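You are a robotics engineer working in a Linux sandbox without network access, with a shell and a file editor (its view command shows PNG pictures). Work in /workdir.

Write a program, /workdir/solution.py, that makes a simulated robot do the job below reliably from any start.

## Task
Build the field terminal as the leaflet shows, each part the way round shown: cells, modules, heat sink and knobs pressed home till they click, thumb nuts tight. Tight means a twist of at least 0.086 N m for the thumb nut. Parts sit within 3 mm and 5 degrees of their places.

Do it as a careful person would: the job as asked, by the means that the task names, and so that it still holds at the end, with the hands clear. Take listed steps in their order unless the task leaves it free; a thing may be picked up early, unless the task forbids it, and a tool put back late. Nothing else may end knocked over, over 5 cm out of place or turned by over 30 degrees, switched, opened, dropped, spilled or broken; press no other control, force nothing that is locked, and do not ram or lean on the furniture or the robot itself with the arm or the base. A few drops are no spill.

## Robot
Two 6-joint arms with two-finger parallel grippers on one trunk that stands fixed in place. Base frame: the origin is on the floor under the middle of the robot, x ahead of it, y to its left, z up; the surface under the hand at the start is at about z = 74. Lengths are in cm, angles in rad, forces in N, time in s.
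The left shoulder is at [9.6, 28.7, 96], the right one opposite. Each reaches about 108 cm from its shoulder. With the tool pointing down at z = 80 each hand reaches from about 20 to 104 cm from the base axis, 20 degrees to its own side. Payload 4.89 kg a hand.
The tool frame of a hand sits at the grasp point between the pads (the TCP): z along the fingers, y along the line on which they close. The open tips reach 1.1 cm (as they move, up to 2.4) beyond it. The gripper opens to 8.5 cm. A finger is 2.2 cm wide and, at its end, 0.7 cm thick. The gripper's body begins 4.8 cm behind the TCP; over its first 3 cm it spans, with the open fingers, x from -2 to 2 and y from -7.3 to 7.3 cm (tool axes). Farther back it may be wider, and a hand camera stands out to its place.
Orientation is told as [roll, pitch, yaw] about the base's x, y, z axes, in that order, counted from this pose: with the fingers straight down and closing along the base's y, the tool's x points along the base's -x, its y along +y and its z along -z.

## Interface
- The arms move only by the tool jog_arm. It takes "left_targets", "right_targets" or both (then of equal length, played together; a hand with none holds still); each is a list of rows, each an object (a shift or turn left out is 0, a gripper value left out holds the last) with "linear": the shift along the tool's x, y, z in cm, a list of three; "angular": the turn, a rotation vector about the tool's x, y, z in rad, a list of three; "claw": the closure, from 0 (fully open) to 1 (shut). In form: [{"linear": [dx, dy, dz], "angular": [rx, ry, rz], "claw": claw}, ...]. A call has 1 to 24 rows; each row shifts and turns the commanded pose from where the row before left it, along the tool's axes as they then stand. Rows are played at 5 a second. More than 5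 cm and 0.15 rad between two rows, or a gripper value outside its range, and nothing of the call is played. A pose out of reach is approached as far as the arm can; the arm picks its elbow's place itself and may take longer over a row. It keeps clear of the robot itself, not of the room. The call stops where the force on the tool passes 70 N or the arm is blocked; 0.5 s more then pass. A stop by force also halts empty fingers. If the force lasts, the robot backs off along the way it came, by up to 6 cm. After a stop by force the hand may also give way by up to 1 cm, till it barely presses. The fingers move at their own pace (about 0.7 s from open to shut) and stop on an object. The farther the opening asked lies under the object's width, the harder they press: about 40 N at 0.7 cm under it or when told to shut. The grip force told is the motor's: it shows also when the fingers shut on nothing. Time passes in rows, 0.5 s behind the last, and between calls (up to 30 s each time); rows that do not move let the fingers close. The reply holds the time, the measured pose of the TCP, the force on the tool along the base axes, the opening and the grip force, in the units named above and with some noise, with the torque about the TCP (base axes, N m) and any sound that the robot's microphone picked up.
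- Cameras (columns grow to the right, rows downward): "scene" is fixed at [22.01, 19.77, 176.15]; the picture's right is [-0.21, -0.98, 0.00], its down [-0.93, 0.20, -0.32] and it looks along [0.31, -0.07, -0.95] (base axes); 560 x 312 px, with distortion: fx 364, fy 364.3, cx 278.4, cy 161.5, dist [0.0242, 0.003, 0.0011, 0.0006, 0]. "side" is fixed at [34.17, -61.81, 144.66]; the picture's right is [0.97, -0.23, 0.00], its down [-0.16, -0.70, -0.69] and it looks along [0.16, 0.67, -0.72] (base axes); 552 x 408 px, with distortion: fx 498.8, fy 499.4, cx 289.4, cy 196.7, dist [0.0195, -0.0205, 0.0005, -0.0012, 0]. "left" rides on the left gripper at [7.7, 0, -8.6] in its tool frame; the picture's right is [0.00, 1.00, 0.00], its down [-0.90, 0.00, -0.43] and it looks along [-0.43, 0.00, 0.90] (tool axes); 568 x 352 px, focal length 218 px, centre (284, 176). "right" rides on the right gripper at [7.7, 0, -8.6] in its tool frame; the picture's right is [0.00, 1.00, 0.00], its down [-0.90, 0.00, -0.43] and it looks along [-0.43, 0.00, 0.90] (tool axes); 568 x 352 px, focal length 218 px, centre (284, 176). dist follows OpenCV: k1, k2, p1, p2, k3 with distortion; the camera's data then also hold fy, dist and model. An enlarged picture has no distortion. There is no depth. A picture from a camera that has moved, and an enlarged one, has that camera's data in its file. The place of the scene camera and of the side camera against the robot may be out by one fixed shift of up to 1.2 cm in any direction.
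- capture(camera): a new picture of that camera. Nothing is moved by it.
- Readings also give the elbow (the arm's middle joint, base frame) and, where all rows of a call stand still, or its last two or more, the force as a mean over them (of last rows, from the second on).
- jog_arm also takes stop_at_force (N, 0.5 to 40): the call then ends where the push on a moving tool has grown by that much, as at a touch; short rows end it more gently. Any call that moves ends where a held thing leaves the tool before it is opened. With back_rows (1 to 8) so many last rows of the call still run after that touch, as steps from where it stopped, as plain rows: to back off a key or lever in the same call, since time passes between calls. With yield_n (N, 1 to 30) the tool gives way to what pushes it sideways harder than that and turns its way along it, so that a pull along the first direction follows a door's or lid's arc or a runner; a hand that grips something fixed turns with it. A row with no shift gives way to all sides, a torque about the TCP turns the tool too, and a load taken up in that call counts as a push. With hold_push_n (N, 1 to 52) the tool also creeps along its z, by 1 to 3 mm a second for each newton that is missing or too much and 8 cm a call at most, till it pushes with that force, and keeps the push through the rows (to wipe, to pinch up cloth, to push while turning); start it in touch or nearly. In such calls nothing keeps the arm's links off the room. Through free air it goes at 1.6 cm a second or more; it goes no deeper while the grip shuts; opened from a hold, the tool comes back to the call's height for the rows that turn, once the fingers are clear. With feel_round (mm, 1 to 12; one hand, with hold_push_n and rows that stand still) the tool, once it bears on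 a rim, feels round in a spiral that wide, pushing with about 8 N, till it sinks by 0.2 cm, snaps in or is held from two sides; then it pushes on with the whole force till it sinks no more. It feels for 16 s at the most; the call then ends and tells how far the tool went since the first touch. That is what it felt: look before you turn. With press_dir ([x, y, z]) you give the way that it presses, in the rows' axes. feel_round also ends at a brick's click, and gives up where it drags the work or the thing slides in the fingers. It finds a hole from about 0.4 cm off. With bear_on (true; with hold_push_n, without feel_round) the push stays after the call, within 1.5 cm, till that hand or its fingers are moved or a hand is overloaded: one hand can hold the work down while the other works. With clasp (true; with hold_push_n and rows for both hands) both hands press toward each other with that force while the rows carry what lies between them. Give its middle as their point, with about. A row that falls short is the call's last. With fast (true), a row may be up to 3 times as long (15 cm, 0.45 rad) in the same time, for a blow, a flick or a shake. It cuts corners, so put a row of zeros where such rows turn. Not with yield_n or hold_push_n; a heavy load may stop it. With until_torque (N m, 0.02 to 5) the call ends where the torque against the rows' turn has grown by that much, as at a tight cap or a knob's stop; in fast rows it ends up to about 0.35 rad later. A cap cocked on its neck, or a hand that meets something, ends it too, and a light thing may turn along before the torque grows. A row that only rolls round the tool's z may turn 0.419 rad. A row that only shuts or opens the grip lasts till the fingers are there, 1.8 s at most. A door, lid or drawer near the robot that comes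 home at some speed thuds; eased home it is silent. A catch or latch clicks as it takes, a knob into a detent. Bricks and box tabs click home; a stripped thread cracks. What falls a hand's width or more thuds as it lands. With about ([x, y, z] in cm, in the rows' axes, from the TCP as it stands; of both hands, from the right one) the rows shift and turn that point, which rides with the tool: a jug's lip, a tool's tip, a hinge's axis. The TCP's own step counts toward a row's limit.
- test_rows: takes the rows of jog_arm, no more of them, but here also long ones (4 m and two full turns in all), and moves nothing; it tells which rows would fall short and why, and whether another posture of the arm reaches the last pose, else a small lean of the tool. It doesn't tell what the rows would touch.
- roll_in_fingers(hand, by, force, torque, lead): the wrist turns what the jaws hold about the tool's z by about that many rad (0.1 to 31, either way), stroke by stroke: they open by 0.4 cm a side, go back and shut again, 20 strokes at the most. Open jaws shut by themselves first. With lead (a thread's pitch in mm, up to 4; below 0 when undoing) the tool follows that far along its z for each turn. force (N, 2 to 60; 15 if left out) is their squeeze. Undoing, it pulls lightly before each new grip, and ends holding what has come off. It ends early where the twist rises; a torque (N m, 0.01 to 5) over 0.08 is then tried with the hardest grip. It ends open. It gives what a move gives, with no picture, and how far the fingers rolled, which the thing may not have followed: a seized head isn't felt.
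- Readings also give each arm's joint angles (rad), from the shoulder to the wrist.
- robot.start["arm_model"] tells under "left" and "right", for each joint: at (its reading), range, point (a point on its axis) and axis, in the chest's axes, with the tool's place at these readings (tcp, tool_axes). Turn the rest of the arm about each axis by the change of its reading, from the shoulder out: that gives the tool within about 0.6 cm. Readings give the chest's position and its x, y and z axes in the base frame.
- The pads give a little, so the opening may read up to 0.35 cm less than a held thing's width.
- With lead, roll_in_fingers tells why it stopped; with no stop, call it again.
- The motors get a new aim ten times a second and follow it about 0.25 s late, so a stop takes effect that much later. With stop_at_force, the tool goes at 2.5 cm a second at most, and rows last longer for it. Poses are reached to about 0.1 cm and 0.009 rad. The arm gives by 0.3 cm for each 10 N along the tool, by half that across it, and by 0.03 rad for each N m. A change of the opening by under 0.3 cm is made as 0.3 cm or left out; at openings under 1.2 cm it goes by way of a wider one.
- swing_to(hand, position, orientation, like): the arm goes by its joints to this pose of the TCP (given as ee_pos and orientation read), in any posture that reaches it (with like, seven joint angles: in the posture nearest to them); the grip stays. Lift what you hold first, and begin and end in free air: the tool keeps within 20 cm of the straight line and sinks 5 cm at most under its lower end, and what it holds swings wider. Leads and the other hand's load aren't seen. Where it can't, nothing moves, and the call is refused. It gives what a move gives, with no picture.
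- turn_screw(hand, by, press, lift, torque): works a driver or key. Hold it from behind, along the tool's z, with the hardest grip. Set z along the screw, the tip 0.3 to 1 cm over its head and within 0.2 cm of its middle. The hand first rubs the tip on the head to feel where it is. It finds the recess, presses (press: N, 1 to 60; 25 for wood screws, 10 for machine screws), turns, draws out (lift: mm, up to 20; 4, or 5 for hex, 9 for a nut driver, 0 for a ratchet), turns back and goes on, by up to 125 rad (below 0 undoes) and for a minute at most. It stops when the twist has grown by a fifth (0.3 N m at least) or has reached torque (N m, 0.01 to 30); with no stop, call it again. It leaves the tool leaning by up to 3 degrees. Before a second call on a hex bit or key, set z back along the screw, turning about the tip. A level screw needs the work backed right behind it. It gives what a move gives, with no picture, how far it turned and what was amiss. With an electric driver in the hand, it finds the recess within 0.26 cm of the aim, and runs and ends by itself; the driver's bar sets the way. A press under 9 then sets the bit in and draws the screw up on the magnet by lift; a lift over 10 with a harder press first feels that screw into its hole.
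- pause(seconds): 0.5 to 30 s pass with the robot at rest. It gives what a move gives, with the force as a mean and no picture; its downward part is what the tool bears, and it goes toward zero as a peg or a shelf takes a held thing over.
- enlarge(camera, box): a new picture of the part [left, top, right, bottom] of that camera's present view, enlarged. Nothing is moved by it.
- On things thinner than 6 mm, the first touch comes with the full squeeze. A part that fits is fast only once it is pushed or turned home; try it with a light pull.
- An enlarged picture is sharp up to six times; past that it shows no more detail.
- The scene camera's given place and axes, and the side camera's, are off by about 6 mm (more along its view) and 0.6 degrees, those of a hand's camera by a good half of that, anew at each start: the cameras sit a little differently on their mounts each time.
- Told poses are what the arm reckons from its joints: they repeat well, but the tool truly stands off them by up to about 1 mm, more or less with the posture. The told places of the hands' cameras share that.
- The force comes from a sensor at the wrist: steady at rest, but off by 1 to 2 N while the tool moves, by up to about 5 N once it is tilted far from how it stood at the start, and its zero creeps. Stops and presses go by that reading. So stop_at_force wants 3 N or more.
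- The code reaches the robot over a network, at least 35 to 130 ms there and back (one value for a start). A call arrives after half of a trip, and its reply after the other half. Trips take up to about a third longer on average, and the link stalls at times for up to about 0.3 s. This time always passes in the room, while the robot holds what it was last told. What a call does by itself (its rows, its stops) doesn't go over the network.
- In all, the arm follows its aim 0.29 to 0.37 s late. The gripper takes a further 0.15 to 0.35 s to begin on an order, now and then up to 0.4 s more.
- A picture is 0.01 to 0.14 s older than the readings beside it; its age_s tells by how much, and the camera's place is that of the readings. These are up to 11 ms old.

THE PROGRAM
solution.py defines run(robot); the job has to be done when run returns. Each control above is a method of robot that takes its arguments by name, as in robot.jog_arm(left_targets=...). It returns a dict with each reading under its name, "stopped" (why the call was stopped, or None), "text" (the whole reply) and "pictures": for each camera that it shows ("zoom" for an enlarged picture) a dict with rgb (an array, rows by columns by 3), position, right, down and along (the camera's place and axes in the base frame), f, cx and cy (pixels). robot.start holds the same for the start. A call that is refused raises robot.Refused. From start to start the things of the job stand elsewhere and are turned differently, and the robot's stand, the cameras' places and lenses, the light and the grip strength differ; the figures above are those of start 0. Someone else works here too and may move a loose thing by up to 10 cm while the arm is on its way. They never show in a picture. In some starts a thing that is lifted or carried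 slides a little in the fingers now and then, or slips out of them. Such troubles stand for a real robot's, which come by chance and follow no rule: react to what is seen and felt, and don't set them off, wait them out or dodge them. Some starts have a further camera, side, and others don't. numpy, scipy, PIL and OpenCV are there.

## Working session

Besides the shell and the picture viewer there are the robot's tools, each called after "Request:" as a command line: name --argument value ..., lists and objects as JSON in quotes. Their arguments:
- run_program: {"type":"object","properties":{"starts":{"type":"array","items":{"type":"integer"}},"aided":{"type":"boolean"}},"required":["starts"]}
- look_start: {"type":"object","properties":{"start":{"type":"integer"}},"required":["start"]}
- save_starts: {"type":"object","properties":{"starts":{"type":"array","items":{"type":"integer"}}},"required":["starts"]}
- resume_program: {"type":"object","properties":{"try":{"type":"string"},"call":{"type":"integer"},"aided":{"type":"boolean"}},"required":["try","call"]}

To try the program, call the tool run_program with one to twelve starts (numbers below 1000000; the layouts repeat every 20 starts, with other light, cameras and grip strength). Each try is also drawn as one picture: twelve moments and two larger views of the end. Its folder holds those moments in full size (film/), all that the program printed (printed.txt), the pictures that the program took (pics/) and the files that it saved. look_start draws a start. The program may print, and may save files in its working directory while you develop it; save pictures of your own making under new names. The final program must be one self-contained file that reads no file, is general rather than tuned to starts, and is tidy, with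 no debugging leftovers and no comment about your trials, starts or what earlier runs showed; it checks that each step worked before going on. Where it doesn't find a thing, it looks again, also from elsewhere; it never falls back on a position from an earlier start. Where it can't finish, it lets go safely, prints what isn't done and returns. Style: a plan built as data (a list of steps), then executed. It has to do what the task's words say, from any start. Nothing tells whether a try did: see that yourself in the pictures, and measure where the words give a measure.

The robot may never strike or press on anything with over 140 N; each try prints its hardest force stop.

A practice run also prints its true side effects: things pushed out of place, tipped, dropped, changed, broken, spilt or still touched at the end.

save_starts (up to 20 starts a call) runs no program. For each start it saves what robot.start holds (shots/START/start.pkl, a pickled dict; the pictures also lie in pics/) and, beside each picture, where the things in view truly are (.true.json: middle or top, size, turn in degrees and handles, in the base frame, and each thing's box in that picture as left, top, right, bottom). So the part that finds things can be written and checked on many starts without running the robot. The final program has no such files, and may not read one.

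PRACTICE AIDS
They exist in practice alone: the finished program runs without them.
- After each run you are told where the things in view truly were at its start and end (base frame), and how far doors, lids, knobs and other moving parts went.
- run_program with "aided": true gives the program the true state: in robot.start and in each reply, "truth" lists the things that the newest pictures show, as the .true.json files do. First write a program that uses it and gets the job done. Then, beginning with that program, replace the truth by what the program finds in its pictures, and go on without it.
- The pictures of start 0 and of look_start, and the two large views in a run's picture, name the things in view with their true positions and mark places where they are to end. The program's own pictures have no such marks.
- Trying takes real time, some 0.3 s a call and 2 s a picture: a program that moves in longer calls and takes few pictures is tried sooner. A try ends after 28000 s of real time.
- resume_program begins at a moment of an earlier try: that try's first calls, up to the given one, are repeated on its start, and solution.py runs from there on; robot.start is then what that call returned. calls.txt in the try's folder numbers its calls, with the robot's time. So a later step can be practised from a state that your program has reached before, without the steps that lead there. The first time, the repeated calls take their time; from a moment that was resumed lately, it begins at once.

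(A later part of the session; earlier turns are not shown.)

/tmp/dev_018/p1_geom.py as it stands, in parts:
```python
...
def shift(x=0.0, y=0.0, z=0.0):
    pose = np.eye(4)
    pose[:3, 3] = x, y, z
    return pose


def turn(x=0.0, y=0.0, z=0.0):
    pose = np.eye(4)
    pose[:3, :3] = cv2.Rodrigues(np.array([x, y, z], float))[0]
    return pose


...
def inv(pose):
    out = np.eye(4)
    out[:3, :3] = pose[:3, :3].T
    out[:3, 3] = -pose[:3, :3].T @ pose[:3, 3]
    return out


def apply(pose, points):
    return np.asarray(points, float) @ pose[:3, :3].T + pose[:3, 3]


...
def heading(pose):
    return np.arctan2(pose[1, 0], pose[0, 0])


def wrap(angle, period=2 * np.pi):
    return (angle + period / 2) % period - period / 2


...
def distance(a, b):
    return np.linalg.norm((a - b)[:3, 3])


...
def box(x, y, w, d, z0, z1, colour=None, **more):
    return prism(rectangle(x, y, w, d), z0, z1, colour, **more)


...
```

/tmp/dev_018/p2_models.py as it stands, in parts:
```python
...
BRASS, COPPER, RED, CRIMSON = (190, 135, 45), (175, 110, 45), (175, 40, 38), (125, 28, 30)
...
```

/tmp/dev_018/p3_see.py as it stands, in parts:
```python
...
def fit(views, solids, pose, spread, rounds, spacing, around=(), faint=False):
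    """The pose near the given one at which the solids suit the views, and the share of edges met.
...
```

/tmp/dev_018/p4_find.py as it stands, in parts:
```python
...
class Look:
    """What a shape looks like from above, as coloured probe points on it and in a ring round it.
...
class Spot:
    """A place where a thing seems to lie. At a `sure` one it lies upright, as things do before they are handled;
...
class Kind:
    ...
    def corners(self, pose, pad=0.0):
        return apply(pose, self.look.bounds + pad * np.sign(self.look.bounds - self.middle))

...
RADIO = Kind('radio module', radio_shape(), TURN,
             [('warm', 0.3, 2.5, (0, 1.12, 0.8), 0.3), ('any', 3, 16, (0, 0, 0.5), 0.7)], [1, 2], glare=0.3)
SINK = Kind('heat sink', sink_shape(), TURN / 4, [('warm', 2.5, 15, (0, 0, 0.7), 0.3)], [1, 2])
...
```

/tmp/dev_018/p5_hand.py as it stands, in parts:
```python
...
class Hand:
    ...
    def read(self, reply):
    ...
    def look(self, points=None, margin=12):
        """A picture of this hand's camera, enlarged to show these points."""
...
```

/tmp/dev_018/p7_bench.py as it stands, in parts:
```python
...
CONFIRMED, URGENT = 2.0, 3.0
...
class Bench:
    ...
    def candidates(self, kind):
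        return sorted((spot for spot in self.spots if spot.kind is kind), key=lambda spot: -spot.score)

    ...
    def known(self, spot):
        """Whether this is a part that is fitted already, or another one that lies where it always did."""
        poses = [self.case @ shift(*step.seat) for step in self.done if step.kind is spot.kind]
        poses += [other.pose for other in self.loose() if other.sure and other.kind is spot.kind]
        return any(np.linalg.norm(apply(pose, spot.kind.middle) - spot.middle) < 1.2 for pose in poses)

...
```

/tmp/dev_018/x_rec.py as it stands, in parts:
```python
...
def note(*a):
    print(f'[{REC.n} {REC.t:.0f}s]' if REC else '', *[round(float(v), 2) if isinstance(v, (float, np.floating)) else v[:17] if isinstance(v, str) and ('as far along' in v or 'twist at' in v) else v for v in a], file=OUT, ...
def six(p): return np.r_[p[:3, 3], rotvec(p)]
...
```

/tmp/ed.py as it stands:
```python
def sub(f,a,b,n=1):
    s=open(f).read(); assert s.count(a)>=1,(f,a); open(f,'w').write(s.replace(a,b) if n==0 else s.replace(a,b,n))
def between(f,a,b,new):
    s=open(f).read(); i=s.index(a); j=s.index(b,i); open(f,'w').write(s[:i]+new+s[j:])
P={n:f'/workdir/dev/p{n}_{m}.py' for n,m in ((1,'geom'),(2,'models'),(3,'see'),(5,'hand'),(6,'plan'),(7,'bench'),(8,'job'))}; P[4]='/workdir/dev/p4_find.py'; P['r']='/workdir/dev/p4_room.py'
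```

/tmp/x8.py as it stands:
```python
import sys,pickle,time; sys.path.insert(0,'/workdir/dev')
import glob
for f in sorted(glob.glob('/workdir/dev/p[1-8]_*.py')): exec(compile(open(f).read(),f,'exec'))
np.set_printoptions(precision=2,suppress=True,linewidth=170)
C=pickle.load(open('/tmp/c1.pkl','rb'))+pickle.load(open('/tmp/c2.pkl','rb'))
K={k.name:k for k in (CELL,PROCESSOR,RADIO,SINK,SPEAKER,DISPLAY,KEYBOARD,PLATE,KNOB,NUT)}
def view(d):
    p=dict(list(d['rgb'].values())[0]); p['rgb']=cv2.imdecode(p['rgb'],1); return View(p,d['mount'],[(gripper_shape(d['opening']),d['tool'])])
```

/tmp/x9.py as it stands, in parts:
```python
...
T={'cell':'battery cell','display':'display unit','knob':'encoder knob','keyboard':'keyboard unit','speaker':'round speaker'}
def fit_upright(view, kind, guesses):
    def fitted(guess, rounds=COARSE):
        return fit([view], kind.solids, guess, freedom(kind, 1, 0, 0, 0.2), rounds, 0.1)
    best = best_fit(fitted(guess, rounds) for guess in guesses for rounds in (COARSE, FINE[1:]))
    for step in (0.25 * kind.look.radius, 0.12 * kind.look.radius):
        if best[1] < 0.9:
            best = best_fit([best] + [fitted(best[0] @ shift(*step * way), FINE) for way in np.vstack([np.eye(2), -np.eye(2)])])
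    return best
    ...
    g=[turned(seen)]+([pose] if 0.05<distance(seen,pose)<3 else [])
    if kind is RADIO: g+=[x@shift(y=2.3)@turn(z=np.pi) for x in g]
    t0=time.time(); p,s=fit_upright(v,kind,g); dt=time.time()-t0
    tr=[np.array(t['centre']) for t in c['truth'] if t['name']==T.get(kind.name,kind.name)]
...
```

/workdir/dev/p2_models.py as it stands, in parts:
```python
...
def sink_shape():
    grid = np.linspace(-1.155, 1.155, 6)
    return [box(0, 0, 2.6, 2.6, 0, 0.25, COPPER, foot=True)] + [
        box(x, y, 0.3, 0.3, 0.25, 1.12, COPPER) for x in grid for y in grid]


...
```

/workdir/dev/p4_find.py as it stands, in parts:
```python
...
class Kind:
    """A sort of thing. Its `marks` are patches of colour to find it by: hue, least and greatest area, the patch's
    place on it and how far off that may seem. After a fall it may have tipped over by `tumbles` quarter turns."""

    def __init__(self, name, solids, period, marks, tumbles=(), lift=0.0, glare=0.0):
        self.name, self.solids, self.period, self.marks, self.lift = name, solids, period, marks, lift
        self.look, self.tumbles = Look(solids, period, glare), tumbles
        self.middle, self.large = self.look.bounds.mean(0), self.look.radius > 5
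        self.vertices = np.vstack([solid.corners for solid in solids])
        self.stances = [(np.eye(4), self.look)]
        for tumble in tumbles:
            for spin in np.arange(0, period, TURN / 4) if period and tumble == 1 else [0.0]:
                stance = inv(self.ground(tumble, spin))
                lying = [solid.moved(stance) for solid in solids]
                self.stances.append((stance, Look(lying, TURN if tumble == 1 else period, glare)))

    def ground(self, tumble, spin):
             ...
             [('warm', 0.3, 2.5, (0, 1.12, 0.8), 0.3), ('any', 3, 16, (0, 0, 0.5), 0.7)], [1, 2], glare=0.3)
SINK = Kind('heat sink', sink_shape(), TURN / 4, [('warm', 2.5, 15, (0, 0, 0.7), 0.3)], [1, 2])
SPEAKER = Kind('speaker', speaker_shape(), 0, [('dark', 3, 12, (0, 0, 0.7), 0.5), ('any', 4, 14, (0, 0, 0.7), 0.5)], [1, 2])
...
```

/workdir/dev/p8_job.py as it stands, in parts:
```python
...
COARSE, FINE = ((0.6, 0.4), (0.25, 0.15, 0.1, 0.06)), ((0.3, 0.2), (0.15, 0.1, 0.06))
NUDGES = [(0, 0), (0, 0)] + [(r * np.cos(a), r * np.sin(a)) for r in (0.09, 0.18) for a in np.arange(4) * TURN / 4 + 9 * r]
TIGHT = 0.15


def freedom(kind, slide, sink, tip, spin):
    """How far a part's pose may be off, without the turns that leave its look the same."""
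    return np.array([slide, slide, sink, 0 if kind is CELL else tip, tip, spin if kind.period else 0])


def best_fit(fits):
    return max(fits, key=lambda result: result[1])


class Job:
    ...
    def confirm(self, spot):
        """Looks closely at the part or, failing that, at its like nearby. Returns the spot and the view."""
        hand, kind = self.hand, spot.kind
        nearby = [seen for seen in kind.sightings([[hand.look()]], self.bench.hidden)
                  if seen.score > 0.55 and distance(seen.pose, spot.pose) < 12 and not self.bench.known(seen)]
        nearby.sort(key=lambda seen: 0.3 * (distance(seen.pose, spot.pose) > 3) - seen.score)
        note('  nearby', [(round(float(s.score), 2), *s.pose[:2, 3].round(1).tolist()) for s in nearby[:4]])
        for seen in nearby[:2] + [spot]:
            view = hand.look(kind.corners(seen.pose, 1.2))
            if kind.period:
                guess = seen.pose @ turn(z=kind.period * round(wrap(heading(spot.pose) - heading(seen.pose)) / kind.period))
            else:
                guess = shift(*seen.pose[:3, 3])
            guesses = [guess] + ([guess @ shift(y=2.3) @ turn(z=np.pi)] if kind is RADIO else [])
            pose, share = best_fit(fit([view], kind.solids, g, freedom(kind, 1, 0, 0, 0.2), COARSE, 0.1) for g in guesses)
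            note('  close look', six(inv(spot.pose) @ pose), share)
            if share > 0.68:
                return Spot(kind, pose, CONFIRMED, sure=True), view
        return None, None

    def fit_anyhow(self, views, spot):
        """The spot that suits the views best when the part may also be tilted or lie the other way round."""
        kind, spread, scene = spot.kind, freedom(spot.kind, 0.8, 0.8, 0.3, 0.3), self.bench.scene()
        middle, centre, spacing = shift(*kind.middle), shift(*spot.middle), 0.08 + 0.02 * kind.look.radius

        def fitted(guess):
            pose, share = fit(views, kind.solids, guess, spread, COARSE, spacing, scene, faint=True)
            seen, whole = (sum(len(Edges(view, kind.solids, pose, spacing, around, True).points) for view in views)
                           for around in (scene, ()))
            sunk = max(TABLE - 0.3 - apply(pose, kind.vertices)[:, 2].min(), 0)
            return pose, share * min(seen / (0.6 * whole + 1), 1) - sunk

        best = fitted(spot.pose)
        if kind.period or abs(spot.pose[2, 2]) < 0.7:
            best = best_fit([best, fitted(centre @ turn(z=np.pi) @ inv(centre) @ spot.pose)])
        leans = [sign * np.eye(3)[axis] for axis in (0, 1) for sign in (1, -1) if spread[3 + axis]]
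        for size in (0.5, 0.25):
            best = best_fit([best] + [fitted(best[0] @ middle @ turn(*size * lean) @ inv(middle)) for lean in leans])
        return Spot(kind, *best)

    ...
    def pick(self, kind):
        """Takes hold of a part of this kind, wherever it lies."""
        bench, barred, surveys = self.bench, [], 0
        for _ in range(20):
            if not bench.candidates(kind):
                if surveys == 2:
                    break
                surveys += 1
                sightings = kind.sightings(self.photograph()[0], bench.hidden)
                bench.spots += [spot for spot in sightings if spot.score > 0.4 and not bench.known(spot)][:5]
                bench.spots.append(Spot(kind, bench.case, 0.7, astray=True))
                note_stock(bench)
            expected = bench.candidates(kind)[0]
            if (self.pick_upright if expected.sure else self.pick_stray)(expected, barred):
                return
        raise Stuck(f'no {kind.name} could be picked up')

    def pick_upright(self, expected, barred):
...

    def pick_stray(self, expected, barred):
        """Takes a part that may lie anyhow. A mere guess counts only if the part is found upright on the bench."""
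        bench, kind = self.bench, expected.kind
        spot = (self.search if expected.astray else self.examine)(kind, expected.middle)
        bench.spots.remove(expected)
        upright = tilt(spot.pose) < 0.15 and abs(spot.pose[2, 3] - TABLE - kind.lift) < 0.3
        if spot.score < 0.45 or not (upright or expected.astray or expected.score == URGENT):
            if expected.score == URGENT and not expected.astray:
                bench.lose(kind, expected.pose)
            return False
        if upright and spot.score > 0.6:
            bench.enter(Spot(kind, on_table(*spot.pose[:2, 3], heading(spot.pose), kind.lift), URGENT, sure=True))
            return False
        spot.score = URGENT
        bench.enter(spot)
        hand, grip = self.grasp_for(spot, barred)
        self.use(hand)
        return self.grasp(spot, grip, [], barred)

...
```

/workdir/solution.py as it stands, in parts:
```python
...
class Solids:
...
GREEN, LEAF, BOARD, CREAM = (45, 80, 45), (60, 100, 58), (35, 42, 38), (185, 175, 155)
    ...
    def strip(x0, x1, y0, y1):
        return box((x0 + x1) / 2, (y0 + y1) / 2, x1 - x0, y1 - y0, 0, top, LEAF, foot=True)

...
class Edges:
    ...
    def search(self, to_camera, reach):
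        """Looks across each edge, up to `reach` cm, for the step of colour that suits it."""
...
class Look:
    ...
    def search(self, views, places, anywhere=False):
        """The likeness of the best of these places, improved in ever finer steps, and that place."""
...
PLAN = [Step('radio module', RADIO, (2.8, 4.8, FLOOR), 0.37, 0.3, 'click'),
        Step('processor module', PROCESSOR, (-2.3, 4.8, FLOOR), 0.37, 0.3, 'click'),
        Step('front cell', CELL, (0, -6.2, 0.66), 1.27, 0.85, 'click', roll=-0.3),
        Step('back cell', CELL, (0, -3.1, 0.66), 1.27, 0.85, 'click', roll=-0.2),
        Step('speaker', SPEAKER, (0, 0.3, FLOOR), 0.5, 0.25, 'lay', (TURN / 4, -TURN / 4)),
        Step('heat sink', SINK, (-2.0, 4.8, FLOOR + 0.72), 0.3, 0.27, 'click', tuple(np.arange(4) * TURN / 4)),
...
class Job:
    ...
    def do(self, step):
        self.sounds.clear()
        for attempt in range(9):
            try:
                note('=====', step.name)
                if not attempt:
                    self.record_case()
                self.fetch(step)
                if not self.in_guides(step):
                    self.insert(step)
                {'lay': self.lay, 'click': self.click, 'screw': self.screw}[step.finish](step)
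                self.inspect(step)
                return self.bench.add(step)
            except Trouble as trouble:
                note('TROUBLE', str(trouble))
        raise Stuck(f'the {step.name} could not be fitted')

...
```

View /tmp/a.jpg

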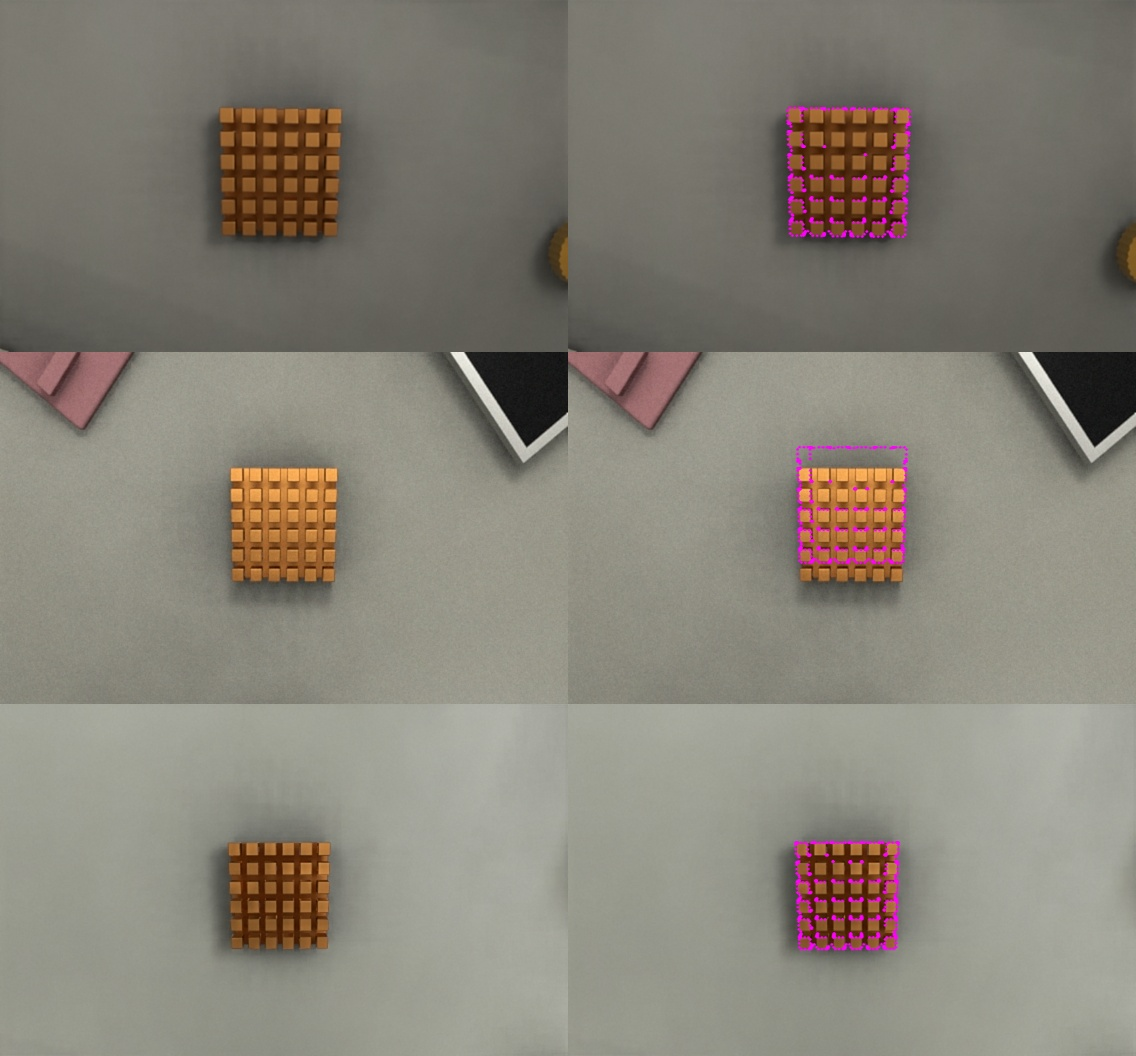

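```bash
cd /workdir; python3 - <<'E'
exec(open('/tmp/ed.py').read())
sub(P[2],"box(x, y, 0.3, 0.3, 0.25, 1.12, COPPER) for x in grid for y in grid]","box(x, y, 0.3, 0.3, 0.25, 1.12, COPPER, traced=max(abs(x), abs(y)) > 1) for x in grid for y in grid]")
E
OMP_NUM_THREADS=1 python3 /tmp/x9.py 0 > /tmp/o0 & OMP_NUM_THREADS=1 python3 /tmp/x9.py 1 > /tmp/o1; wait; grep -h -E "heat" /tmp/o0 /tmp/o1
```

```text
84 25 240 heat sink 1 share 0.77 err 0.02 | old -1.00 exp 0.10
216 34 295 heat sink 1 share 0.76 err 0.53 | old -1.00 exp 0.17
heat sink 13 [0.76 0.87 0.9 ] [0.11 0.16] 0.3
85 25 250 heat sink 1 share 0.77 err 0.02 | old 0.03 exp 0.06
107 27 323 heat sink 1 share 0.62 err 0.42 | old -1.00 exp 0.18
149 30 266 heat sink 1 share 0.80 err 0.12 | old 0.12 exp 0.20
heat sink 18 [0.62 0.82 0.91] [0.11 0.14] 0.3
```

```bash
cd /workdir; cat > /tmp/x10.py <<'E'
exec(open('/tmp/x8.py').read())
def variants():
    grid = np.linspace(-1.155, 1.155, 6)
    yield 'ring',[box(0, 0, 2.6, 2.6, 0, 0.25, COPPER, foot=True)] + [box(x, y, 0.3, 0.3, 0.25, 1.12, COPPER, traced=max(abs(x), abs(y)) > 1) for x in grid for y in grid]
    yield 'ringshiny',[box(0, 0, 2.6, 2.6, 0, 0.25, COPPER, foot=True,shiny=True)] + [box(x, y, 0.3, 0.3, 0.25, 1.12, COPPER, shiny=True,traced=max(abs(x), abs(y)) > 1) for x in grid for y in grid]
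    yield 'box',[box(0, 0, 2.6, 2.6, 0, 1.12, COPPER, foot=True)]
    yield 'boxshiny',[box(0, 0, 2.6, 2.6, 0, 1.12, COPPER, foot=True,shiny=True)]
    yield 'boxbright',[box(0, 0, 2.6, 2.6, 0, 1.12, (215,140,70), foot=True)]
    yield 'ringbright',[box(0, 0, 2.6, 2.6, 0, 0.25, (200,120,50), foot=True)] + [box(x, y, 0.3, 0.3, 0.25, 1.12, (215,140,70), traced=max(abs(x), abs(y)) > 1) for x in grid for y in grid]
    yield 'alldark',[box(0, 0, 2.6, 2.6, 0, 0.25, (130,75,25), foot=True)] + [box(x, y, 0.3, 0.3, 0.25, 1.12, (215,140,70)) for x in grid for y in grid]
for name,S in variants():
  R=[]
  for i,c in enumerate(C):
    if c['kind']!='heat sink': continue
    v=view(c['views'][1]); kind=SINK
    t=[t for t in c['truth'] if t['name']=='heat sink'][0]; 
    near=[p for s,p in c['seen'] if s>.55 and distance(p,c['pose'])<12]
    g=near[0]; err=lambda p:np.linalg.norm((apply(p,kind.middle)-t['centre'])[:2])
    r=[fit([v],S,g,freedom(kind,1,0,0,.2),rounds,.1) for rounds in (COARSE,FINE,FINE[1:])]
    R.append([err(g)]+[x for p,s in r for x in (err(p),s)])
  R=np.array(R); print(name,'bad',(R[:,[0,1,3,5]]>.25).sum(0),'min share',R[:,[2,4,6]].min(0),'med',np.median(R[:,[2,4,6]],0),'err',np.median(R[:,[0,1,3,5]],0))
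E
python3 /tmp/x10.py
```

```text
ring bad [ 4 10  9  4] min share [0.42 0.4  0.41] med [0.57 0.74 0.81] err [0.16 0.2  0.12 0.12]
ringshiny bad [4 3 4 3] min share [0.62 0.63 0.63] med [0.97 0.97 0.96] err [0.16 0.11 0.11 0.11]
box bad [ 4 15  7  4] min share [0.35 0.5  0.37] med [0.83 0.84 0.84] err [0.16 0.23 0.13 0.12]
boxshiny bad [4 0 2 3] min share [0.96 0.6  0.5 ] med [0.98 0.98 0.98] err [0.16 0.11 0.11 0.11]
boxbright bad [4 0 0 2] min share [0.86 0.86 0.3 ] med [0.95 0.95 0.93] err [0.16 0.1  0.1  0.11]
ringbright bad [4 2 3 4] min share [0.44 0.39 0.34] med [0.95 0.94 0.93] err [0.16 0.11 0.11 0.11]
alldark bad [4 1 3 3] min share [0.41 0.39 0.37] med [0.95 0.92 0.92] err [0.16 0.11 0.11 0.11]
```

```bash
cd /workdir; python3 - <<'E'
exec(open('/tmp/ed.py').read())
sub(P[2],"COPPER, traced=max(abs(x), abs(y)) > 1) for","COPPER) for")
sub(P[4],'''place on it and how far off that may seem. After a fall it may have tipped over by `tumbles` quarter turns."""

    def __init__(self, name, solids, period, marks, tumbles=(), lift=0.0, glare=0.0):
        self.name, self.solids, self.period, self.marks, self.lift = name, solids, period, marks, lift
        self.look, self.tumbles = Look(solids, period, glare), tumbles
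''','''place on it and how far off that may seem. After a fall it may have tipped over by `tumbles` quarter turns.
    Where its edges repeat, a `plain` shape stands in for it till its place is nearly known."""

    def __init__(self, name, solids, period, marks, tumbles=(), lift=0.0, glare=0.0, plain=None):
        self.name, self.solids, self.period, self.marks, self.lift = name, solids, period, marks, lift
        self.look, self.tumbles, self.plain = Look(solids, period, glare), tumbles, plain or solids
''')
sub(P[4],"[('warm', 2.5, 15, (0, 0, 0.7), 0.3)], [1, 2])","[('warm', 2.5, 15, (0, 0, 0.7), 0.3)], [1, 2],\n            plain=[box(0, 0, 2.6, 2.6, 0, 1.12, COPPER, shiny=True, foot=True)])")
between(P[8],"        for seen in nearby[:2] + [spot]:","    def fit_anyhow",'''        for seen in nearby[:2] + [spot]:
            view = hand.look(kind.corners(seen.pose, 1.2))
            if kind.period:
                guess = seen.pose @ turn(z=wrap(heading(inv(seen.pose) @ spot.pose)) // kind.period * kind.period)
            else:
                guess = shift(*seen.pose[:3, 3])
            pose, share = self.fit_upright(view, kind, [guess] + [spot.pose] * (0 < distance(guess, spot.pose) < 3))
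            note('  close look', six(inv(spot.pose) @ pose), share)
            if share > 0.68:
                return Spot(kind, pose, CONFIRMED, sure=True), view
        return None, None

    @staticmethod
    def fit_upright(view, kind, guesses):
        """The pose on the bench, near one of the guesses, that suits the view best, and the share of edges met."""
        def fitted(guess, rounds):
            return fit([view], kind.plain, guess, freedom(kind, 1, 0, 0, 0.2), rounds, 0.1)

        if kind is RADIO:
            guesses = guesses + [guess @ shift(y=2.3) @ turn(z=np.pi) for guess in guesses]
        best = best_fit(fitted(guess, rounds) for guess in guesses for rounds in (COARSE, FINE[1:]))
        for step in (0.2 * kind.look.radius, 0.1 * kind.look.radius):
            if best[1] < 0.9:
                best = best_fit([best] + [fitted(best[0] @ shift(*step * way), FINE) for way in SIDEWAYS])
        return best

''')
sub(P[8],"seen.pose @ turn(z=wrap(heading(inv(seen.pose) @ spot.pose)) // kind.period * kind.period)","seen.pose @ turn(z=kind.period * round(heading(inv(seen.pose) @ spot.pose) / kind.period))")
sub(P[8],"TIGHT = 0.15\n","SIDEWAYS = np.vstack([np.eye(2), -np.eye(2)])\nTIGHT = 0.15\n")
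sub(P[8],"[guess] + [spot.pose] * (0 < distance(guess, spot.pose) < 3))","[guess, spot.pose] if distance(guess, spot.pose) < 3 else [guess])")
s=open('/tmp/x9.py').read()
i=s.index('def fit_upright'); j=s.index('R=[]')
s=s[:i]+'fit_upright=Job.fit_upright\n'+s[j:]
s=s.replace("    if kind is RADIO: g+=[x@shift(y=2.3)@turn(z=np.pi) for x in g]\n","")
open('/tmp/x9.py','w').write(s)
E
OMP_NUM_THREADS=1 python3 /tmp/x9.py 0 > /tmp/o0 & OMP_NUM_THREADS=1 python3 /tmp/x9.py 1 > /tmp/o1; wait; grep -h -E "share|heat|display|plate" /tmp/o0 /tmp/o1; grep -E "at grasp.* 0\.[0-4][0-9]* tool" runs/018_*/notes.txt | cut -c1-60
```

```text
78 25 95 radio module 0 share 0.00 err 7.79 | old 0.07 exp 7.79
128 29 183 cell 0 share 0.16 err 6.39 | old 0.04 exp 6.24
heat sink 13 [0.97 0.98 0.99] [0.11 0.13] 0.1
display 18 [0.99 1.   1.  ] [0.12 0.14] 0.1
face plate 7 [0.74 0.77 0.8 ] [0.08 0.12] 0.7
heat sink 18 [0.97 0.98 0.99] [0.11 0.13] 0.1
display 13 [0.99 1.   1.  ] [0.14 0.17] 0.1
face plate 4 [0.77 0.77 0.78] [0.13 0.16] 0.7
runs/018_start25/notes.txt:[92 144s]   at grasp [ 0.   -0.  
runs/018_start27/notes.txt:[256 458s]   at grasp [-0. -0. -0
runs/018_start29/notes.txt:[180 315s]   at grasp [ 0.   -0. 
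runs/018_start34/notes.txt:[130 226s]   at grasp [-0.    0. 
```

```bash
cd /workdir; for x in "25 84 104" "27 246 268" "29 172 192" "34 120 142"; do set -- $x; echo "-- $1"; awk -v a=$2 -v b=$3 '{n=substr($1,2)+0} n>=a&&n<=b' runs/018_start$1/notes.txt | sed -E 's/ +/ /g' | cut -c1-120; done
```

```text
-- 25
[85 132s] grasp ('right', 1.57, 0, 0, 0, 2.6)
[87 136s] nearby [(0.87, 75.0, -13.7), (0.65, 68.5, -11.3), (0.62, 70.9, -16.1)]
[88 136s] close look [-0.09 0.05 0. 0. 0. -0. ] 0.99
[92 144s] at grasp [ 0. -0. 0.03 -0. 0. 0. ] 0.01 tool [ 0.02 -0.01 -0. ]
[93 147s] grasp ('right', 1.57, 0, 0, 0, 2.5)
[95 148s] nearby [(0.73, 74.1, -19.2), (0.66, 68.6, -11.2), (0.62, 71.0, -16.1)]
[96 148s] close look [ 1.82 -7.53 0. -0. -0. -0.02] 1.0
[96 148s] grasp ('right', 1.57, 0, 0, 0, 1.3)
[98 150s] nearby [(0.84, 72.9, -21.2), (0.64, 68.9, -9.9)]
[99 150s] close look [ 0.02 0.02 0. -0. 0. 0. ] 0.99
[103 158s] at grasp [ 0.01 -0. 0.01 -0. 0. -0. ] 0.84 tool [ 0.08 -0.01 0.01]
[104 160s] shut 2.39 27.8 [0.4 0.2 1.3]
-- 27
[246 441s] case [ 0.01 -0.02 -0. -0. 0. -0. ] 0.86
[247 441s] seated [-0.04 0.05 0.03 -0. 0.03 -0. ] 0.94
[247 441s] ===== speaker
[249 446s] grasp ('right', 0.26, 0, 0, 0, 14.2)
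[251 449s] nearby [(0.92, 37.5, -20.9)]
[252 449s] close look [ 0.05 0.11 0. 0. 0. -0. ] 1.0
[256 458s] at grasp [-0. -0. -0. 0. 0. -0.] 0.31 tool [-0.06 0.01 0.05]
[257 460s] grasp ('right', 0.26, 0, 0, 0, 14.0)
[259 462s] nearby [(0.88, 46.2, -20.2)]
[260 462s] close look [ 8.68 0.78 0. 0. -0. -0. ] 0.99
[260 462s] grasp ('right', 0.26, 0, 0, 0, 11.1)
[262 464s] nearby [(0.91, 46.2, -20.1)]
[263 464s] close look [-0.02 0.02 0. -0. 0. -0. ] 1.0
[267 472s] at grasp [-0. 0. 0.01 0. -0. -0. ] 0.92 tool [-0.04 0.04 -0.04]
[268 474s] shut 2.61 27.7 [-1.1 -0.6 0.7]
-- 29
[173 304s] grasp ('right', 3.14, 0, 0, 0, 5.1)
[175 307s] nearby [(0.95, 61.9, -9.2)]
[176 307s] close look [ 0.09 -0.01 0. 0. 0. -0.01] 0.97
[180 315s] at grasp [ 0. -0. 0.02 0. 0. -0. ] 0.09 tool [-0.04 -0. 0. ]
[181 318s] grasp ('right', 3.14, 0, 0, 0, 5.1)
[183 320s] nearby [(0.55, 59.8, -15.0)]
[184 320s] close look [ 6.14 1.09 0. -0. -0. 0.01] 0.94
[184 320s] grasp ('right', 3.14, 0, 0, 0, 6.4)
[186 322s] nearby [(0.94, 59.6, -15.0)]
[187 322s] close look [ 0. 0. 0. 0. 0. -0.] 0.96
[191 330s] at grasp [ 0. -0.02 -0.02 0. 0. -0. ] 0.96 tool [-0.05 -0.05 0.01]
[192 332s] shut 1.84 38.5 [0.2 0.1 0.7]
-- 34
[121 204s] stray 0.8 [68.74 14.14 75.22] 0.97 [68.72 14.16 75.12] 0.01 -1.63 None
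[121 204s] stray 0.65 [69.8 11.8 75.5] 0.57 [69.64 11.99 75.88] 1.54 -0.55 None
[121 204s] stray 0.61 [68.68 13.95 74.86] 0.86 [68.83 14.05 75.58] 3.1 1.52 None
[121 204s] stray 0.61 [70.1 12.29 74.91] 0.16 [70.48 12.37 75.03] 1.21 -0.03 None
[121 204s] stray 0.6 [70.22 11.71 76.2 ] 0.53 [70.09 11.72 76.13] 1.54 -0.76 None
[121 204s] stray 0.6 [68.16 14.44 75.1 ] 0.86 [68.44 13.66 75.53] 3.07 -0.04 None
[121 204s] ===== processor module
[123 215s] grasp ('left', 0.0, 0, 0, 0, 4.0)
[125 218s] nearby [(0.95, 49.4, 25.6)]
[126 218s] close look [ 0.01 -0. 0. -0. -0. 0. ] 0.95
[130 226s] at grasp [-0. 0. 0.04 -0. 0. -0. ] 0.02 tool [ 0.14 0.01 -0.03]
[131 229s] grasp ('left', 0.0, 0, 0, 0, 4.0)
[133 230s] nearby [(0.88, 48.8, 33.3)]
[134 230s] close look [ 1.45 7.57 0. 0. 0. -0.01] 0.92
[134 230s] grasp ('left', 0.0, 0, 0, 0, 1.6)
[136 232s] nearby [(0.95, 48.8, 33.2)]
[137 232s] close look [-0.01 -0.01 0. 0. -0. 0. ] 0.95
[141 240s] at grasp [-0. 0. 0.08 -0. 0. 0. ] 0.95 tool [ 0.06 0.01 -0.03]
[142 242s] shut 3.21 22.9 [0.8 0.3 0.5]
```

```bash
cd /workdir; python3 - <<'E'
exec(open('/tmp/ed.py').read())
sub(P[8],"""        for _ in range(20):
            if not bench.candidates(kind):""","""        for attempt in range(24):
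            if not bench.candidates(kind):""")
sub(P[8],"""            expected = bench.candidates(kind)[0]
            if (self.pick_upright if expected.sure else self.pick_stray)(expected, barred):
                return
""","""            expected, choosy = bench.candidates(kind)[0], attempt < 12
            if expected.sure and not choosy:
                expected.sure, expected.score = False, URGENT
            if self.pick_upright(expected, barred) if expected.sure else self.pick_stray(expected, barred, choosy):
                return
""")
sub(P[8],"def pick_stray(self, expected, barred):","def pick_stray(self, expected, barred, choosy):")
sub(P[8],"        if upright and spot.score > 0.6:","        if upright and choosy and spot.score > 0.6:")
E
cat dev/slips.py; cat dev/x_drop.py; timeout 300 python3 dev/slips.py $(ls runs | grep -E "^0(0[5-9]|1[0-48])_") 2>&1 | tail -40 | cut -c1-170
```

```text
"lists slides and slips of held parts in aided logs"
import sys; sys.path.insert(0,'/workdir/dev')
from lib import *
for run in sys.argv[1:]:
    s,L=log(run); last={}; carries=0; ev=[]
    for n,(nm,k,r) in enumerate(L,1):
        if 'time_s' not in r or not r.get('truth'): continue
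        for h in ('left','right'):
            P=shift(*r[h+'_ee_pos']); P[:3,:3]=Rotation.from_euler('xyz',r[h+'_orientation']).as_matrix()@DOWN[:3,:3]
            if h+'_targets' not in k: continue
            if r['stopped'] and 'left the tool' in r['stopped']: ev.append((n,'OUT',last.get(h,[0])[0],P[:3,3].round(1).tolist(),r['stopped'][11:18]))
            if r[h+'_gripper_force']<8: last.pop(h,None); continue
            t=min(r['truth'],key=lambda t:np.linalg.norm(np.array(t['centre'])-apply(P,(0,0,2))))
            rel=apply(inv(P),t['centre'])
            if np.linalg.norm(rel)>4: continue
            if h not in last: carries+=1
            elif last[h][0]==t['name'] and np.linalg.norm(rel-last[h][1])>.22 and np.linalg.norm(r[h+'_ft_force'])<3 and P[2,3]>80.5: ev.append((n,t['name'],(rel-last[h][1]).round(1).tolist(),P[:3,3].round(1).tolist(),t['tilt']))
            last[h]=(t['name'],rel)
    print(run,carries); [print('  ',e) for e in ev]
# practice only: lets parts fall on purpose during a carry, and leaves the nuts loose
_move = Hand.move; DROPPED = set(); STEP = [None]; RNG = [None]
_do = Job.do
def do(self, step):
    STEP[0] = step; RNG[0] = RNG[0] or np.random.default_rng(int(abs(self.bench.case[0, 3]) * 1000))
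    try: _do(self, step)
    except Stuck as e:
        note('GAVE UP', str(e)); self.withdraw(); self.bench.done.append(step)
Job.do = do
_approach = Job.approach
def approach(self, step):
    rng, hand, bench = RNG[0], self.hand, self.bench
    if step.name not in DROPPED and rng.random() < DROP_RATE:
        DROPPED.add(step.name); self.lift()
        tool = bench.case @ self.seat_for(step) @ inv(hand.load.pose)
        goal = raised(shift(*rng.uniform(-3, 3, 2)) @ tool, CARRY - TABLE - step.seat[2] + 0.5)
        poses = hand.line(hand.aim, goal, 2.2); k = max(int(len(poses) * rng.uniform(0.35, 1.0)) - 2, 1)
        tip = rng.choice([0, 0, 0.4, 0.7]) * (not step.kind.large) * rng.choice([-1, 1])
        first = raised(poses[k - 1], 2 * abs(tip)) @ turn(y=tip)
        self.go(first)
        hand.play([shift(*(p - poses[k - 1])[:3, 3]) @ first for p in poses[k:k + 3]] or [first], hand.opening + 1.5, rest=3)
        note('DROPPED', hand.pose[:3, 3], tip)
        raise Trouble('dropped on purpose')
    return _approach(self, step)
Job.approach = approach
DROP_RATE = 0.6
def screw(self, step): self.release(0.8)
Job.screw = screw
_inspect = Job.inspect
Job.inspect = lambda self, step: None if step.finish == 'screw' else _inspect(self, step)
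Traceback (most recent call last):
  File "/workdir/dev/slips.py", line 5, in <module>
    s,L=log(run); last={}; carries=0; ev=[]
        ~~~^^^^^
  File "/workdir/dev/lib.py", line 53, in log
    return pickle.load(open(glob.glob(f'/workdir/runs/{run}*/log.pkl')[0],'rb'))
                            ~~~~~~~~~~~~~~~~~~~~~~~~~~~~~~~~~~~~~~~~~~^^^
IndexError: list index out of range
```

```bash
cd /workdir; timeout 500 python3 dev/slips.py $(ls runs/*/log.pkl | cut -d/ -f2 | grep -E "^0(0[5-9]|1[0-48])_") 2>&1 | awk '/^0/{r=$1; c+=$2; n++; next} /OUT/{print r,$0} END{print n,c}' | cut -c1-150
```

```text
018_start24    (189, 'OUT', 'battery cell', [67.9, -3.9, 86.0], 'row 24 ')
018_start27    (197, 'OUT', 'battery cell', [59.4, 1.3, 86.2], 'row 14 ')
018_start34    (205, 'OUT', 'battery cell', [52.1, 13.0, 84.5], 'row 7 (')
018_start34    (374, 'OUT', 'keyboard unit', [58.7, 2.1, 83.1], 'row 9 (')
18 248
```

```bash
cd /workdir; for d in runs/*; do f=$d/notes.txt; [ -f $f ] || f=$d/printed.txt; [ -f $f ] || continue; case $d in *01[567]_*) continue;; esac; awk -v d=$d '/=====/{p=$4" "$5} /left the tool/&&/STOP/{print d,p}' $f; done; ls runs | cut -c1-3 | uniq -c | tr '\n' ' '; for r in 24 27 34; do awk '/left the tool/&&/STOP/{c=14} c>0&&!/stray|case \[/{print; c--}' runs/018_start$r/notes.txt | sed -E 's/ +/ /g' | cut -c1-130; echo; done
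```

```text
runs/018_start24 back cell
runs/018_start27 back cell
runs/018_start34 back cell
runs/018_start34 keyboard 
      1 002       1 003       1 004       1 005       1 006       4 007      12 008       1 009       2 010       1 011       1 012       1 013       8 014       4 015       4 016       6 017      12 018 [189 331s] STOP stopped in row 24 (right hand): the held thing left the tool; the commanded pose is now the measured one
[189 331s] TROUBLE the right arm was stopped: stopped in row 24 (right hand): the held thing left the tool; the commanded pose is 
[189 331s] ===== back cell
[191 335s] changes True [(67.3, -8.8, 0.74), (74.0, -5.9, 0.16), (56.9, -5.9, 0.16)]
[197 343s] grasp ('right', 0.0, 0, -0.5, 0, 0.3)
[201 355s] at grasp [-0.13 0.05 0.09 0. -0. 0. ] 0.83 tool [-0.05 -0.09 -0. ]
[202 357s] shut 1.79 30.8 [-0.8 0.6 1.2]
[204 360s] lifted [-0. -0.02 0.01 -0. 0. -0. ] 0.83
[205 360s] load [ 0.06 -0.06 -0. ]/0.83 [ 0.02 -0.07 -0.02]/0.88 [ 0.25 -0.06 -0.11]/0.87 [ 0. -0.02 -0.01]
[209 374s] put down [ 65.91 -30.6 74.07] 0.0 -0.5
[211 378s] grasp ('right', 0.0, 0, 0, 0, 6.1)
[213 381s] nearby [(0.95, 66.0, -30.6)]
[214 381s] close look [ 0.04 -0.09 0. 0. 0. 0. ] 0.99
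[218 389s] at grasp [ 0. 0.01 -0.01 0. 0. 0. ] 0.98 tool [-0. -0.05 0.08]

[197 340s] STOP stopped in row 14 (right hand): the held thing left the tool; the commanded pose is now the measured one
[197 340s] TROUBLE the right arm was stopped: stopped in row 14 (right hand): the held thing left the tool; the commanded pose is 
[197 340s] ===== back cell
[199 344s] changes True [(57.3, 6.1, 0.87), (70.4, 4.9, 0.11)]
[205 352s] grasp ('left', 1.57, 0, 0.5, 0.3, 0.0)
[210 369s] at grasp [-0.15 -0.07 -0.06 0. -0.02 -0. ] 0.94 tool [0.13 0.05 0.11]
[211 371s] shut 6.53 26.6 [0.1 2. 4.4]
[213 373s] lifted [-0.07 -0.01 -0.02 -0.01 0.01 -0. ] 0.86
[214 373s] load [0.08 0.02 0. ]/0.93 [0.07 0.01 0.04]/0.92 [0.09 0.02 0.01]/0.92 [ 0. -0.01 0. ]
[218 387s] put down [56.96 -7.09 74.08] 0.02 0.49
[220 391s] grasp ('right', 3.14, 0, 0, 0, 3.3)
[223 400s] nearby [(0.95, 57.1, -7.4)]
[224 400s] close look [ 0.03 0.37 0. -0. 0. -0.01] 0.96
[228 408s] at grasp [0. 0.02 0.01 0. 0. 0. ] 0.91 tool [ 0.01 -0. -0.03]

[205 360s] STOP stopped in row 7 (right hand): the held thing left the tool; the commanded pose is now the measured one
[205 360s] TROUBLE the right arm was stopped: stopped in row 7 (right hand): the held thing left the tool; the commanded pose is n
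[205 360s] ===== back cell
[207 364s] changes True [(69.8, 23.0, 0.11)]
[217 388s] changes False [(49.6, 10.2, 0.81)]
[223 396s] grasp ('left', 3.14, 0, 0, 0, 2.8)
[226 406s] nearby [(0.95, 49.1, 10.5)]
[227 406s] close look [-0.08 -0.22 0. 0. 0. 0. ] 0.97
[231 414s] at grasp [ 0. 0. 0.07 -0. -0. 0. ] 0.98 tool [0.09 0.05 0.09]
[232 416s] shut 1.83 24.6 [0.8 0.6 0.9]
[233 416s] load [-0.01 0.04 -0. ]/0.98 [-0.03 0.04 -0.03]/0.98 [-0.01 0.04 -0.02]/0.98 [ 0. -0.01 0.01]
[239 428s] load [ 0.02 -0.01 -0. ]/0.98 [ 0. -0.01 -0.04]/0.98 [ 0. -0.01 -0.04]/0.98 [-0. -0. -0.]
[242 433s] align [0.01 0.01 0.02] [ 0. 0. -0.]
[243 436s] touch [-0. 0.01 0.67] [ 1.1 -0.4 -1.3]
[374 653s] STOP stopped in row 9 (right hand): the held thing left the tool; the commanded pose is now the measured one
[374 653s] TROUBLE the right arm was stopped: stopped in row 9 (right hand): the held thing left the tool; the commanded pose is n
[374 653s] ===== keyboard
[376 657s] changes False [(57.6, 2.0, 0.4)]
[382 664s] grasp ('right', 3.14, 0, 0, 0, 5.1)
[384 673s] nearby [(0.84, 58.1, 2.1)]
[385 673s] close look [-0.06 -0.07 -0. -0. -0. -0. ] 0.98
[389 681s] at grasp [-0. 0.01 -0. 0. 0. 0. ] 0.96 tool [-0.07 0.03 0.01]
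[390 683s] shut 5.4 23.7 [-0.4 0.2 1. ]
[391 683s] load [-0.01 -0.1 -0.01]/0.95 [-0.02 -0.1 -0.02]/0.95 [-0.02 -0.1 -0.03]/0.95 [-0. 0. -0.]
[397 696s] load [ 0. 0.04 -0.01]/0.93 [-0. 0.04 -0.01]/0.93 [-0. 0.04 -0.02]/0.93 [0. 0. 0.]
[401 704s] align [ 0.01 -0.02 -0.01] [-0. -0. -0.]
[402 707s] touch [ 0.02 0.02 -0.01] [-0.1 0.2 0.6]
[403 709s] push [ 0.05 0.02 -0.01] [-0.7 1. 6.5]
```

```bash
cd /workdir; grep -h -E "TROUBLE|touched on|searched case" runs/018_*/notes.txt | sed -E 's/^\[[^]]*\] +//' | cut -c1-70 | sort | uniq -c; echo; for d in runs/018_*; do awk -v d=$d '/=====/{p=$4 $5 $6} /align/{n[p]++} END{s=""; for(k in n) if(n[k]>1) s=s" "k":"n[k]; print substr(d,15),s}' $d/notes.txt; done; echo seated-low; for d in runs/018_*; do awk -v d=${d:14} '/=====/{p=$4 $5 $6} /seated/&&$NF<0.7{print d,p,$NF}' $d/notes.txt; done | tr '\n' ';'; echo; echo calib; grep -h calibrated runs/018_*/notes.txt | awk '{printf "%s ",$NF}'; echo; echo case; grep -h "  case \[" runs/018_*/notes.txt | awk '{a[int($NF*10)]++} END{for(k=0;k<=10;k++) printf "%s:%d ", k/10,a[k]}'
```

```text
      1 TROUBLE the right arm was stopped: stopped in row 14 (right hand): the
      1 TROUBLE the right arm was stopped: stopped in row 24 (right hand): the
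      1 TROUBLE the right arm was stopped: stopped in row 7 (right hand): the 
      1 TROUBLE the right arm was stopped: stopped in row 9 (right hand): the 

20  thumbnut2:2 processormodule:2
21 
23  knob1:2
24  knob1:2
25 
27  knob1:2 knob2:2
29 
30 
31  knob1:2
32  knob2:2
33 
34 
seated-low

calib
0.87 0.89 0.84 0.89 0.88 0.89 0.91 0.9 0.87 0.9 0.84 0.87 0.87 0.88 0.89 0.89 0.91 0.9 0.87 0.9 0.89 0.87 0.89 0.9 
case
0:0 0.1:0 0.2:0 0.3:0 0.4:0 0.5:0 0.6:0 0.7:20 0.8:319 0.9:185 1:0 
```

```bash
cd /workdir; cat > dev/p0_head.py <<'E'
"""Builds the field terminal from the loose parts on the bench.

The hand cameras survey the bench and are calibrated on the case. PLAN then lists the parts in the leaflet's order.
Each is found by its colours, measured by fitting its shape to the edges in a close picture, gripped, measured again
in the fingers, lowered into its guides by feel, laid, clicked or screwed home, and checked by sight. A part that was
moved, has slid or has fallen is looked for and taken up anew.
"""
E
cat > dev/final.py <<'E'
import glob,re,ast
parts=[open(f).read().strip('\n') for f in sorted(glob.glob('/workdir/dev/p[1-8]_*.py'))]
s=open('/workdir/dev/p0_head.py').read()+'\n\n\n'.join(parts)+'\n'
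s=s.replace("note('TROUBLE', str(trouble))","print(f'Fitting the {step.name}: {trouble}.')")
s=''.join(l for l in s.splitlines(True) if not re.search(r'\bnote(_stock)?\(',l))
s=re.sub(r'\n\n\n(GREEN, LEAF)',r'\n\n\n\1',s)
ast.parse(s); open('/workdir/solution.py','w').write(s)
for i,l in enumerate(s.splitlines(),1):
    if len(l)>120: print(i,len(l),l.strip()[:70])
print(len(s.splitlines()),'lines')
E
python3 dev/final.py
```

```text
338 122 prism(rectangle(0, side * 3.9, 4.2, 7.2), -8.5, tip - 5, top=rectangle
623 123 return np.concatenate([np.mean([self.likeness(view, part, anywhere) fo
702 129 places.append(look.search(views[:1], spread_places(seed, reach, look.s
704 134 return [Spot(self, on_table(*places[i]), scores[i]) for i in peaks(sco
739 131 beyond = np.max([np.maximum(a - cv2.dilate(b, near), cv2.erode(b, near
748 125 self.amount, self.points, self.apart = cv2.GaussianBlur(changed, (0, 0
759 124 CASE = Kind('case', case_shape(), TURN, [('red', 0.15, 4, (3.5, -3.1, 
767 124 SPEAKER = Kind('speaker', speaker_shape(), 0, [('dark', 3, 12, (0, 0, 
768 125 DISPLAY = Kind('display', display_shape(), TURN / 2, [('dark', 20, 75,
839 121 finger += [(0, y + 0.9, tip - 3.1, 1.15), (0, y + 1.9, tip - 4.8, 1.4)
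857 125 self.gaps = self.CELL * ndimage.distance_transform_edt(np.arange(self.
1255 123 NUDGES = [(0, 0), (0, 0)] + [(r * np.cos(a), r * np.sin(a)) for r in (
1405 121 pose, share = self.fit_upright(view, kind, [guess, spot.pose] if dista
1463 156 views, space = [], np.r_[site[:2], TABLE + 2] + np.array(list(product(
1472 121 fits = [(found, found.score * spot.score ** 0.3 - 0.01 * tilt(found.po
1514 131 merit = min(gap, 1.2) + 0.03 * min(gap, 5) + 4 * min(gap - 0.05, 0) + 
1516 130 merit -= 0.5 * grip.less + 1.5 * sum(map(grip.resembles, barred)) + 6 
1520 129 choices.append((merit + ease + 0.003 * hand.sign * tool[1, 3] + 0.04 *
1556 122 if spot is None or distance(spot.pose, expected.pose) > 1.0 or abs(hea
1585 129 if not (hand.feel(spot.pose @ grip.pose(1.5), rest=2) and hand.feel(ra
1598 122 hand.load = Load(kind, grip, inv(hand.pose) @ pose, tries=2 if grip.fi
1617 123 pose, share = best_fit(fit(views, bench.built, raised(bench.case, rise
1717 123 """Brings the part over its seat. Returns the seat, and a view each of
1739 122 pose, share = fit(views, solids, bench.case, (0.1, 0.1, 0.05, 0, 0, 0)
1757 125 aim = aim @ load.pose @ twist(gain * np.r_[(inv(pose) @ goal)[:3, 3], 
1902 lines
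```

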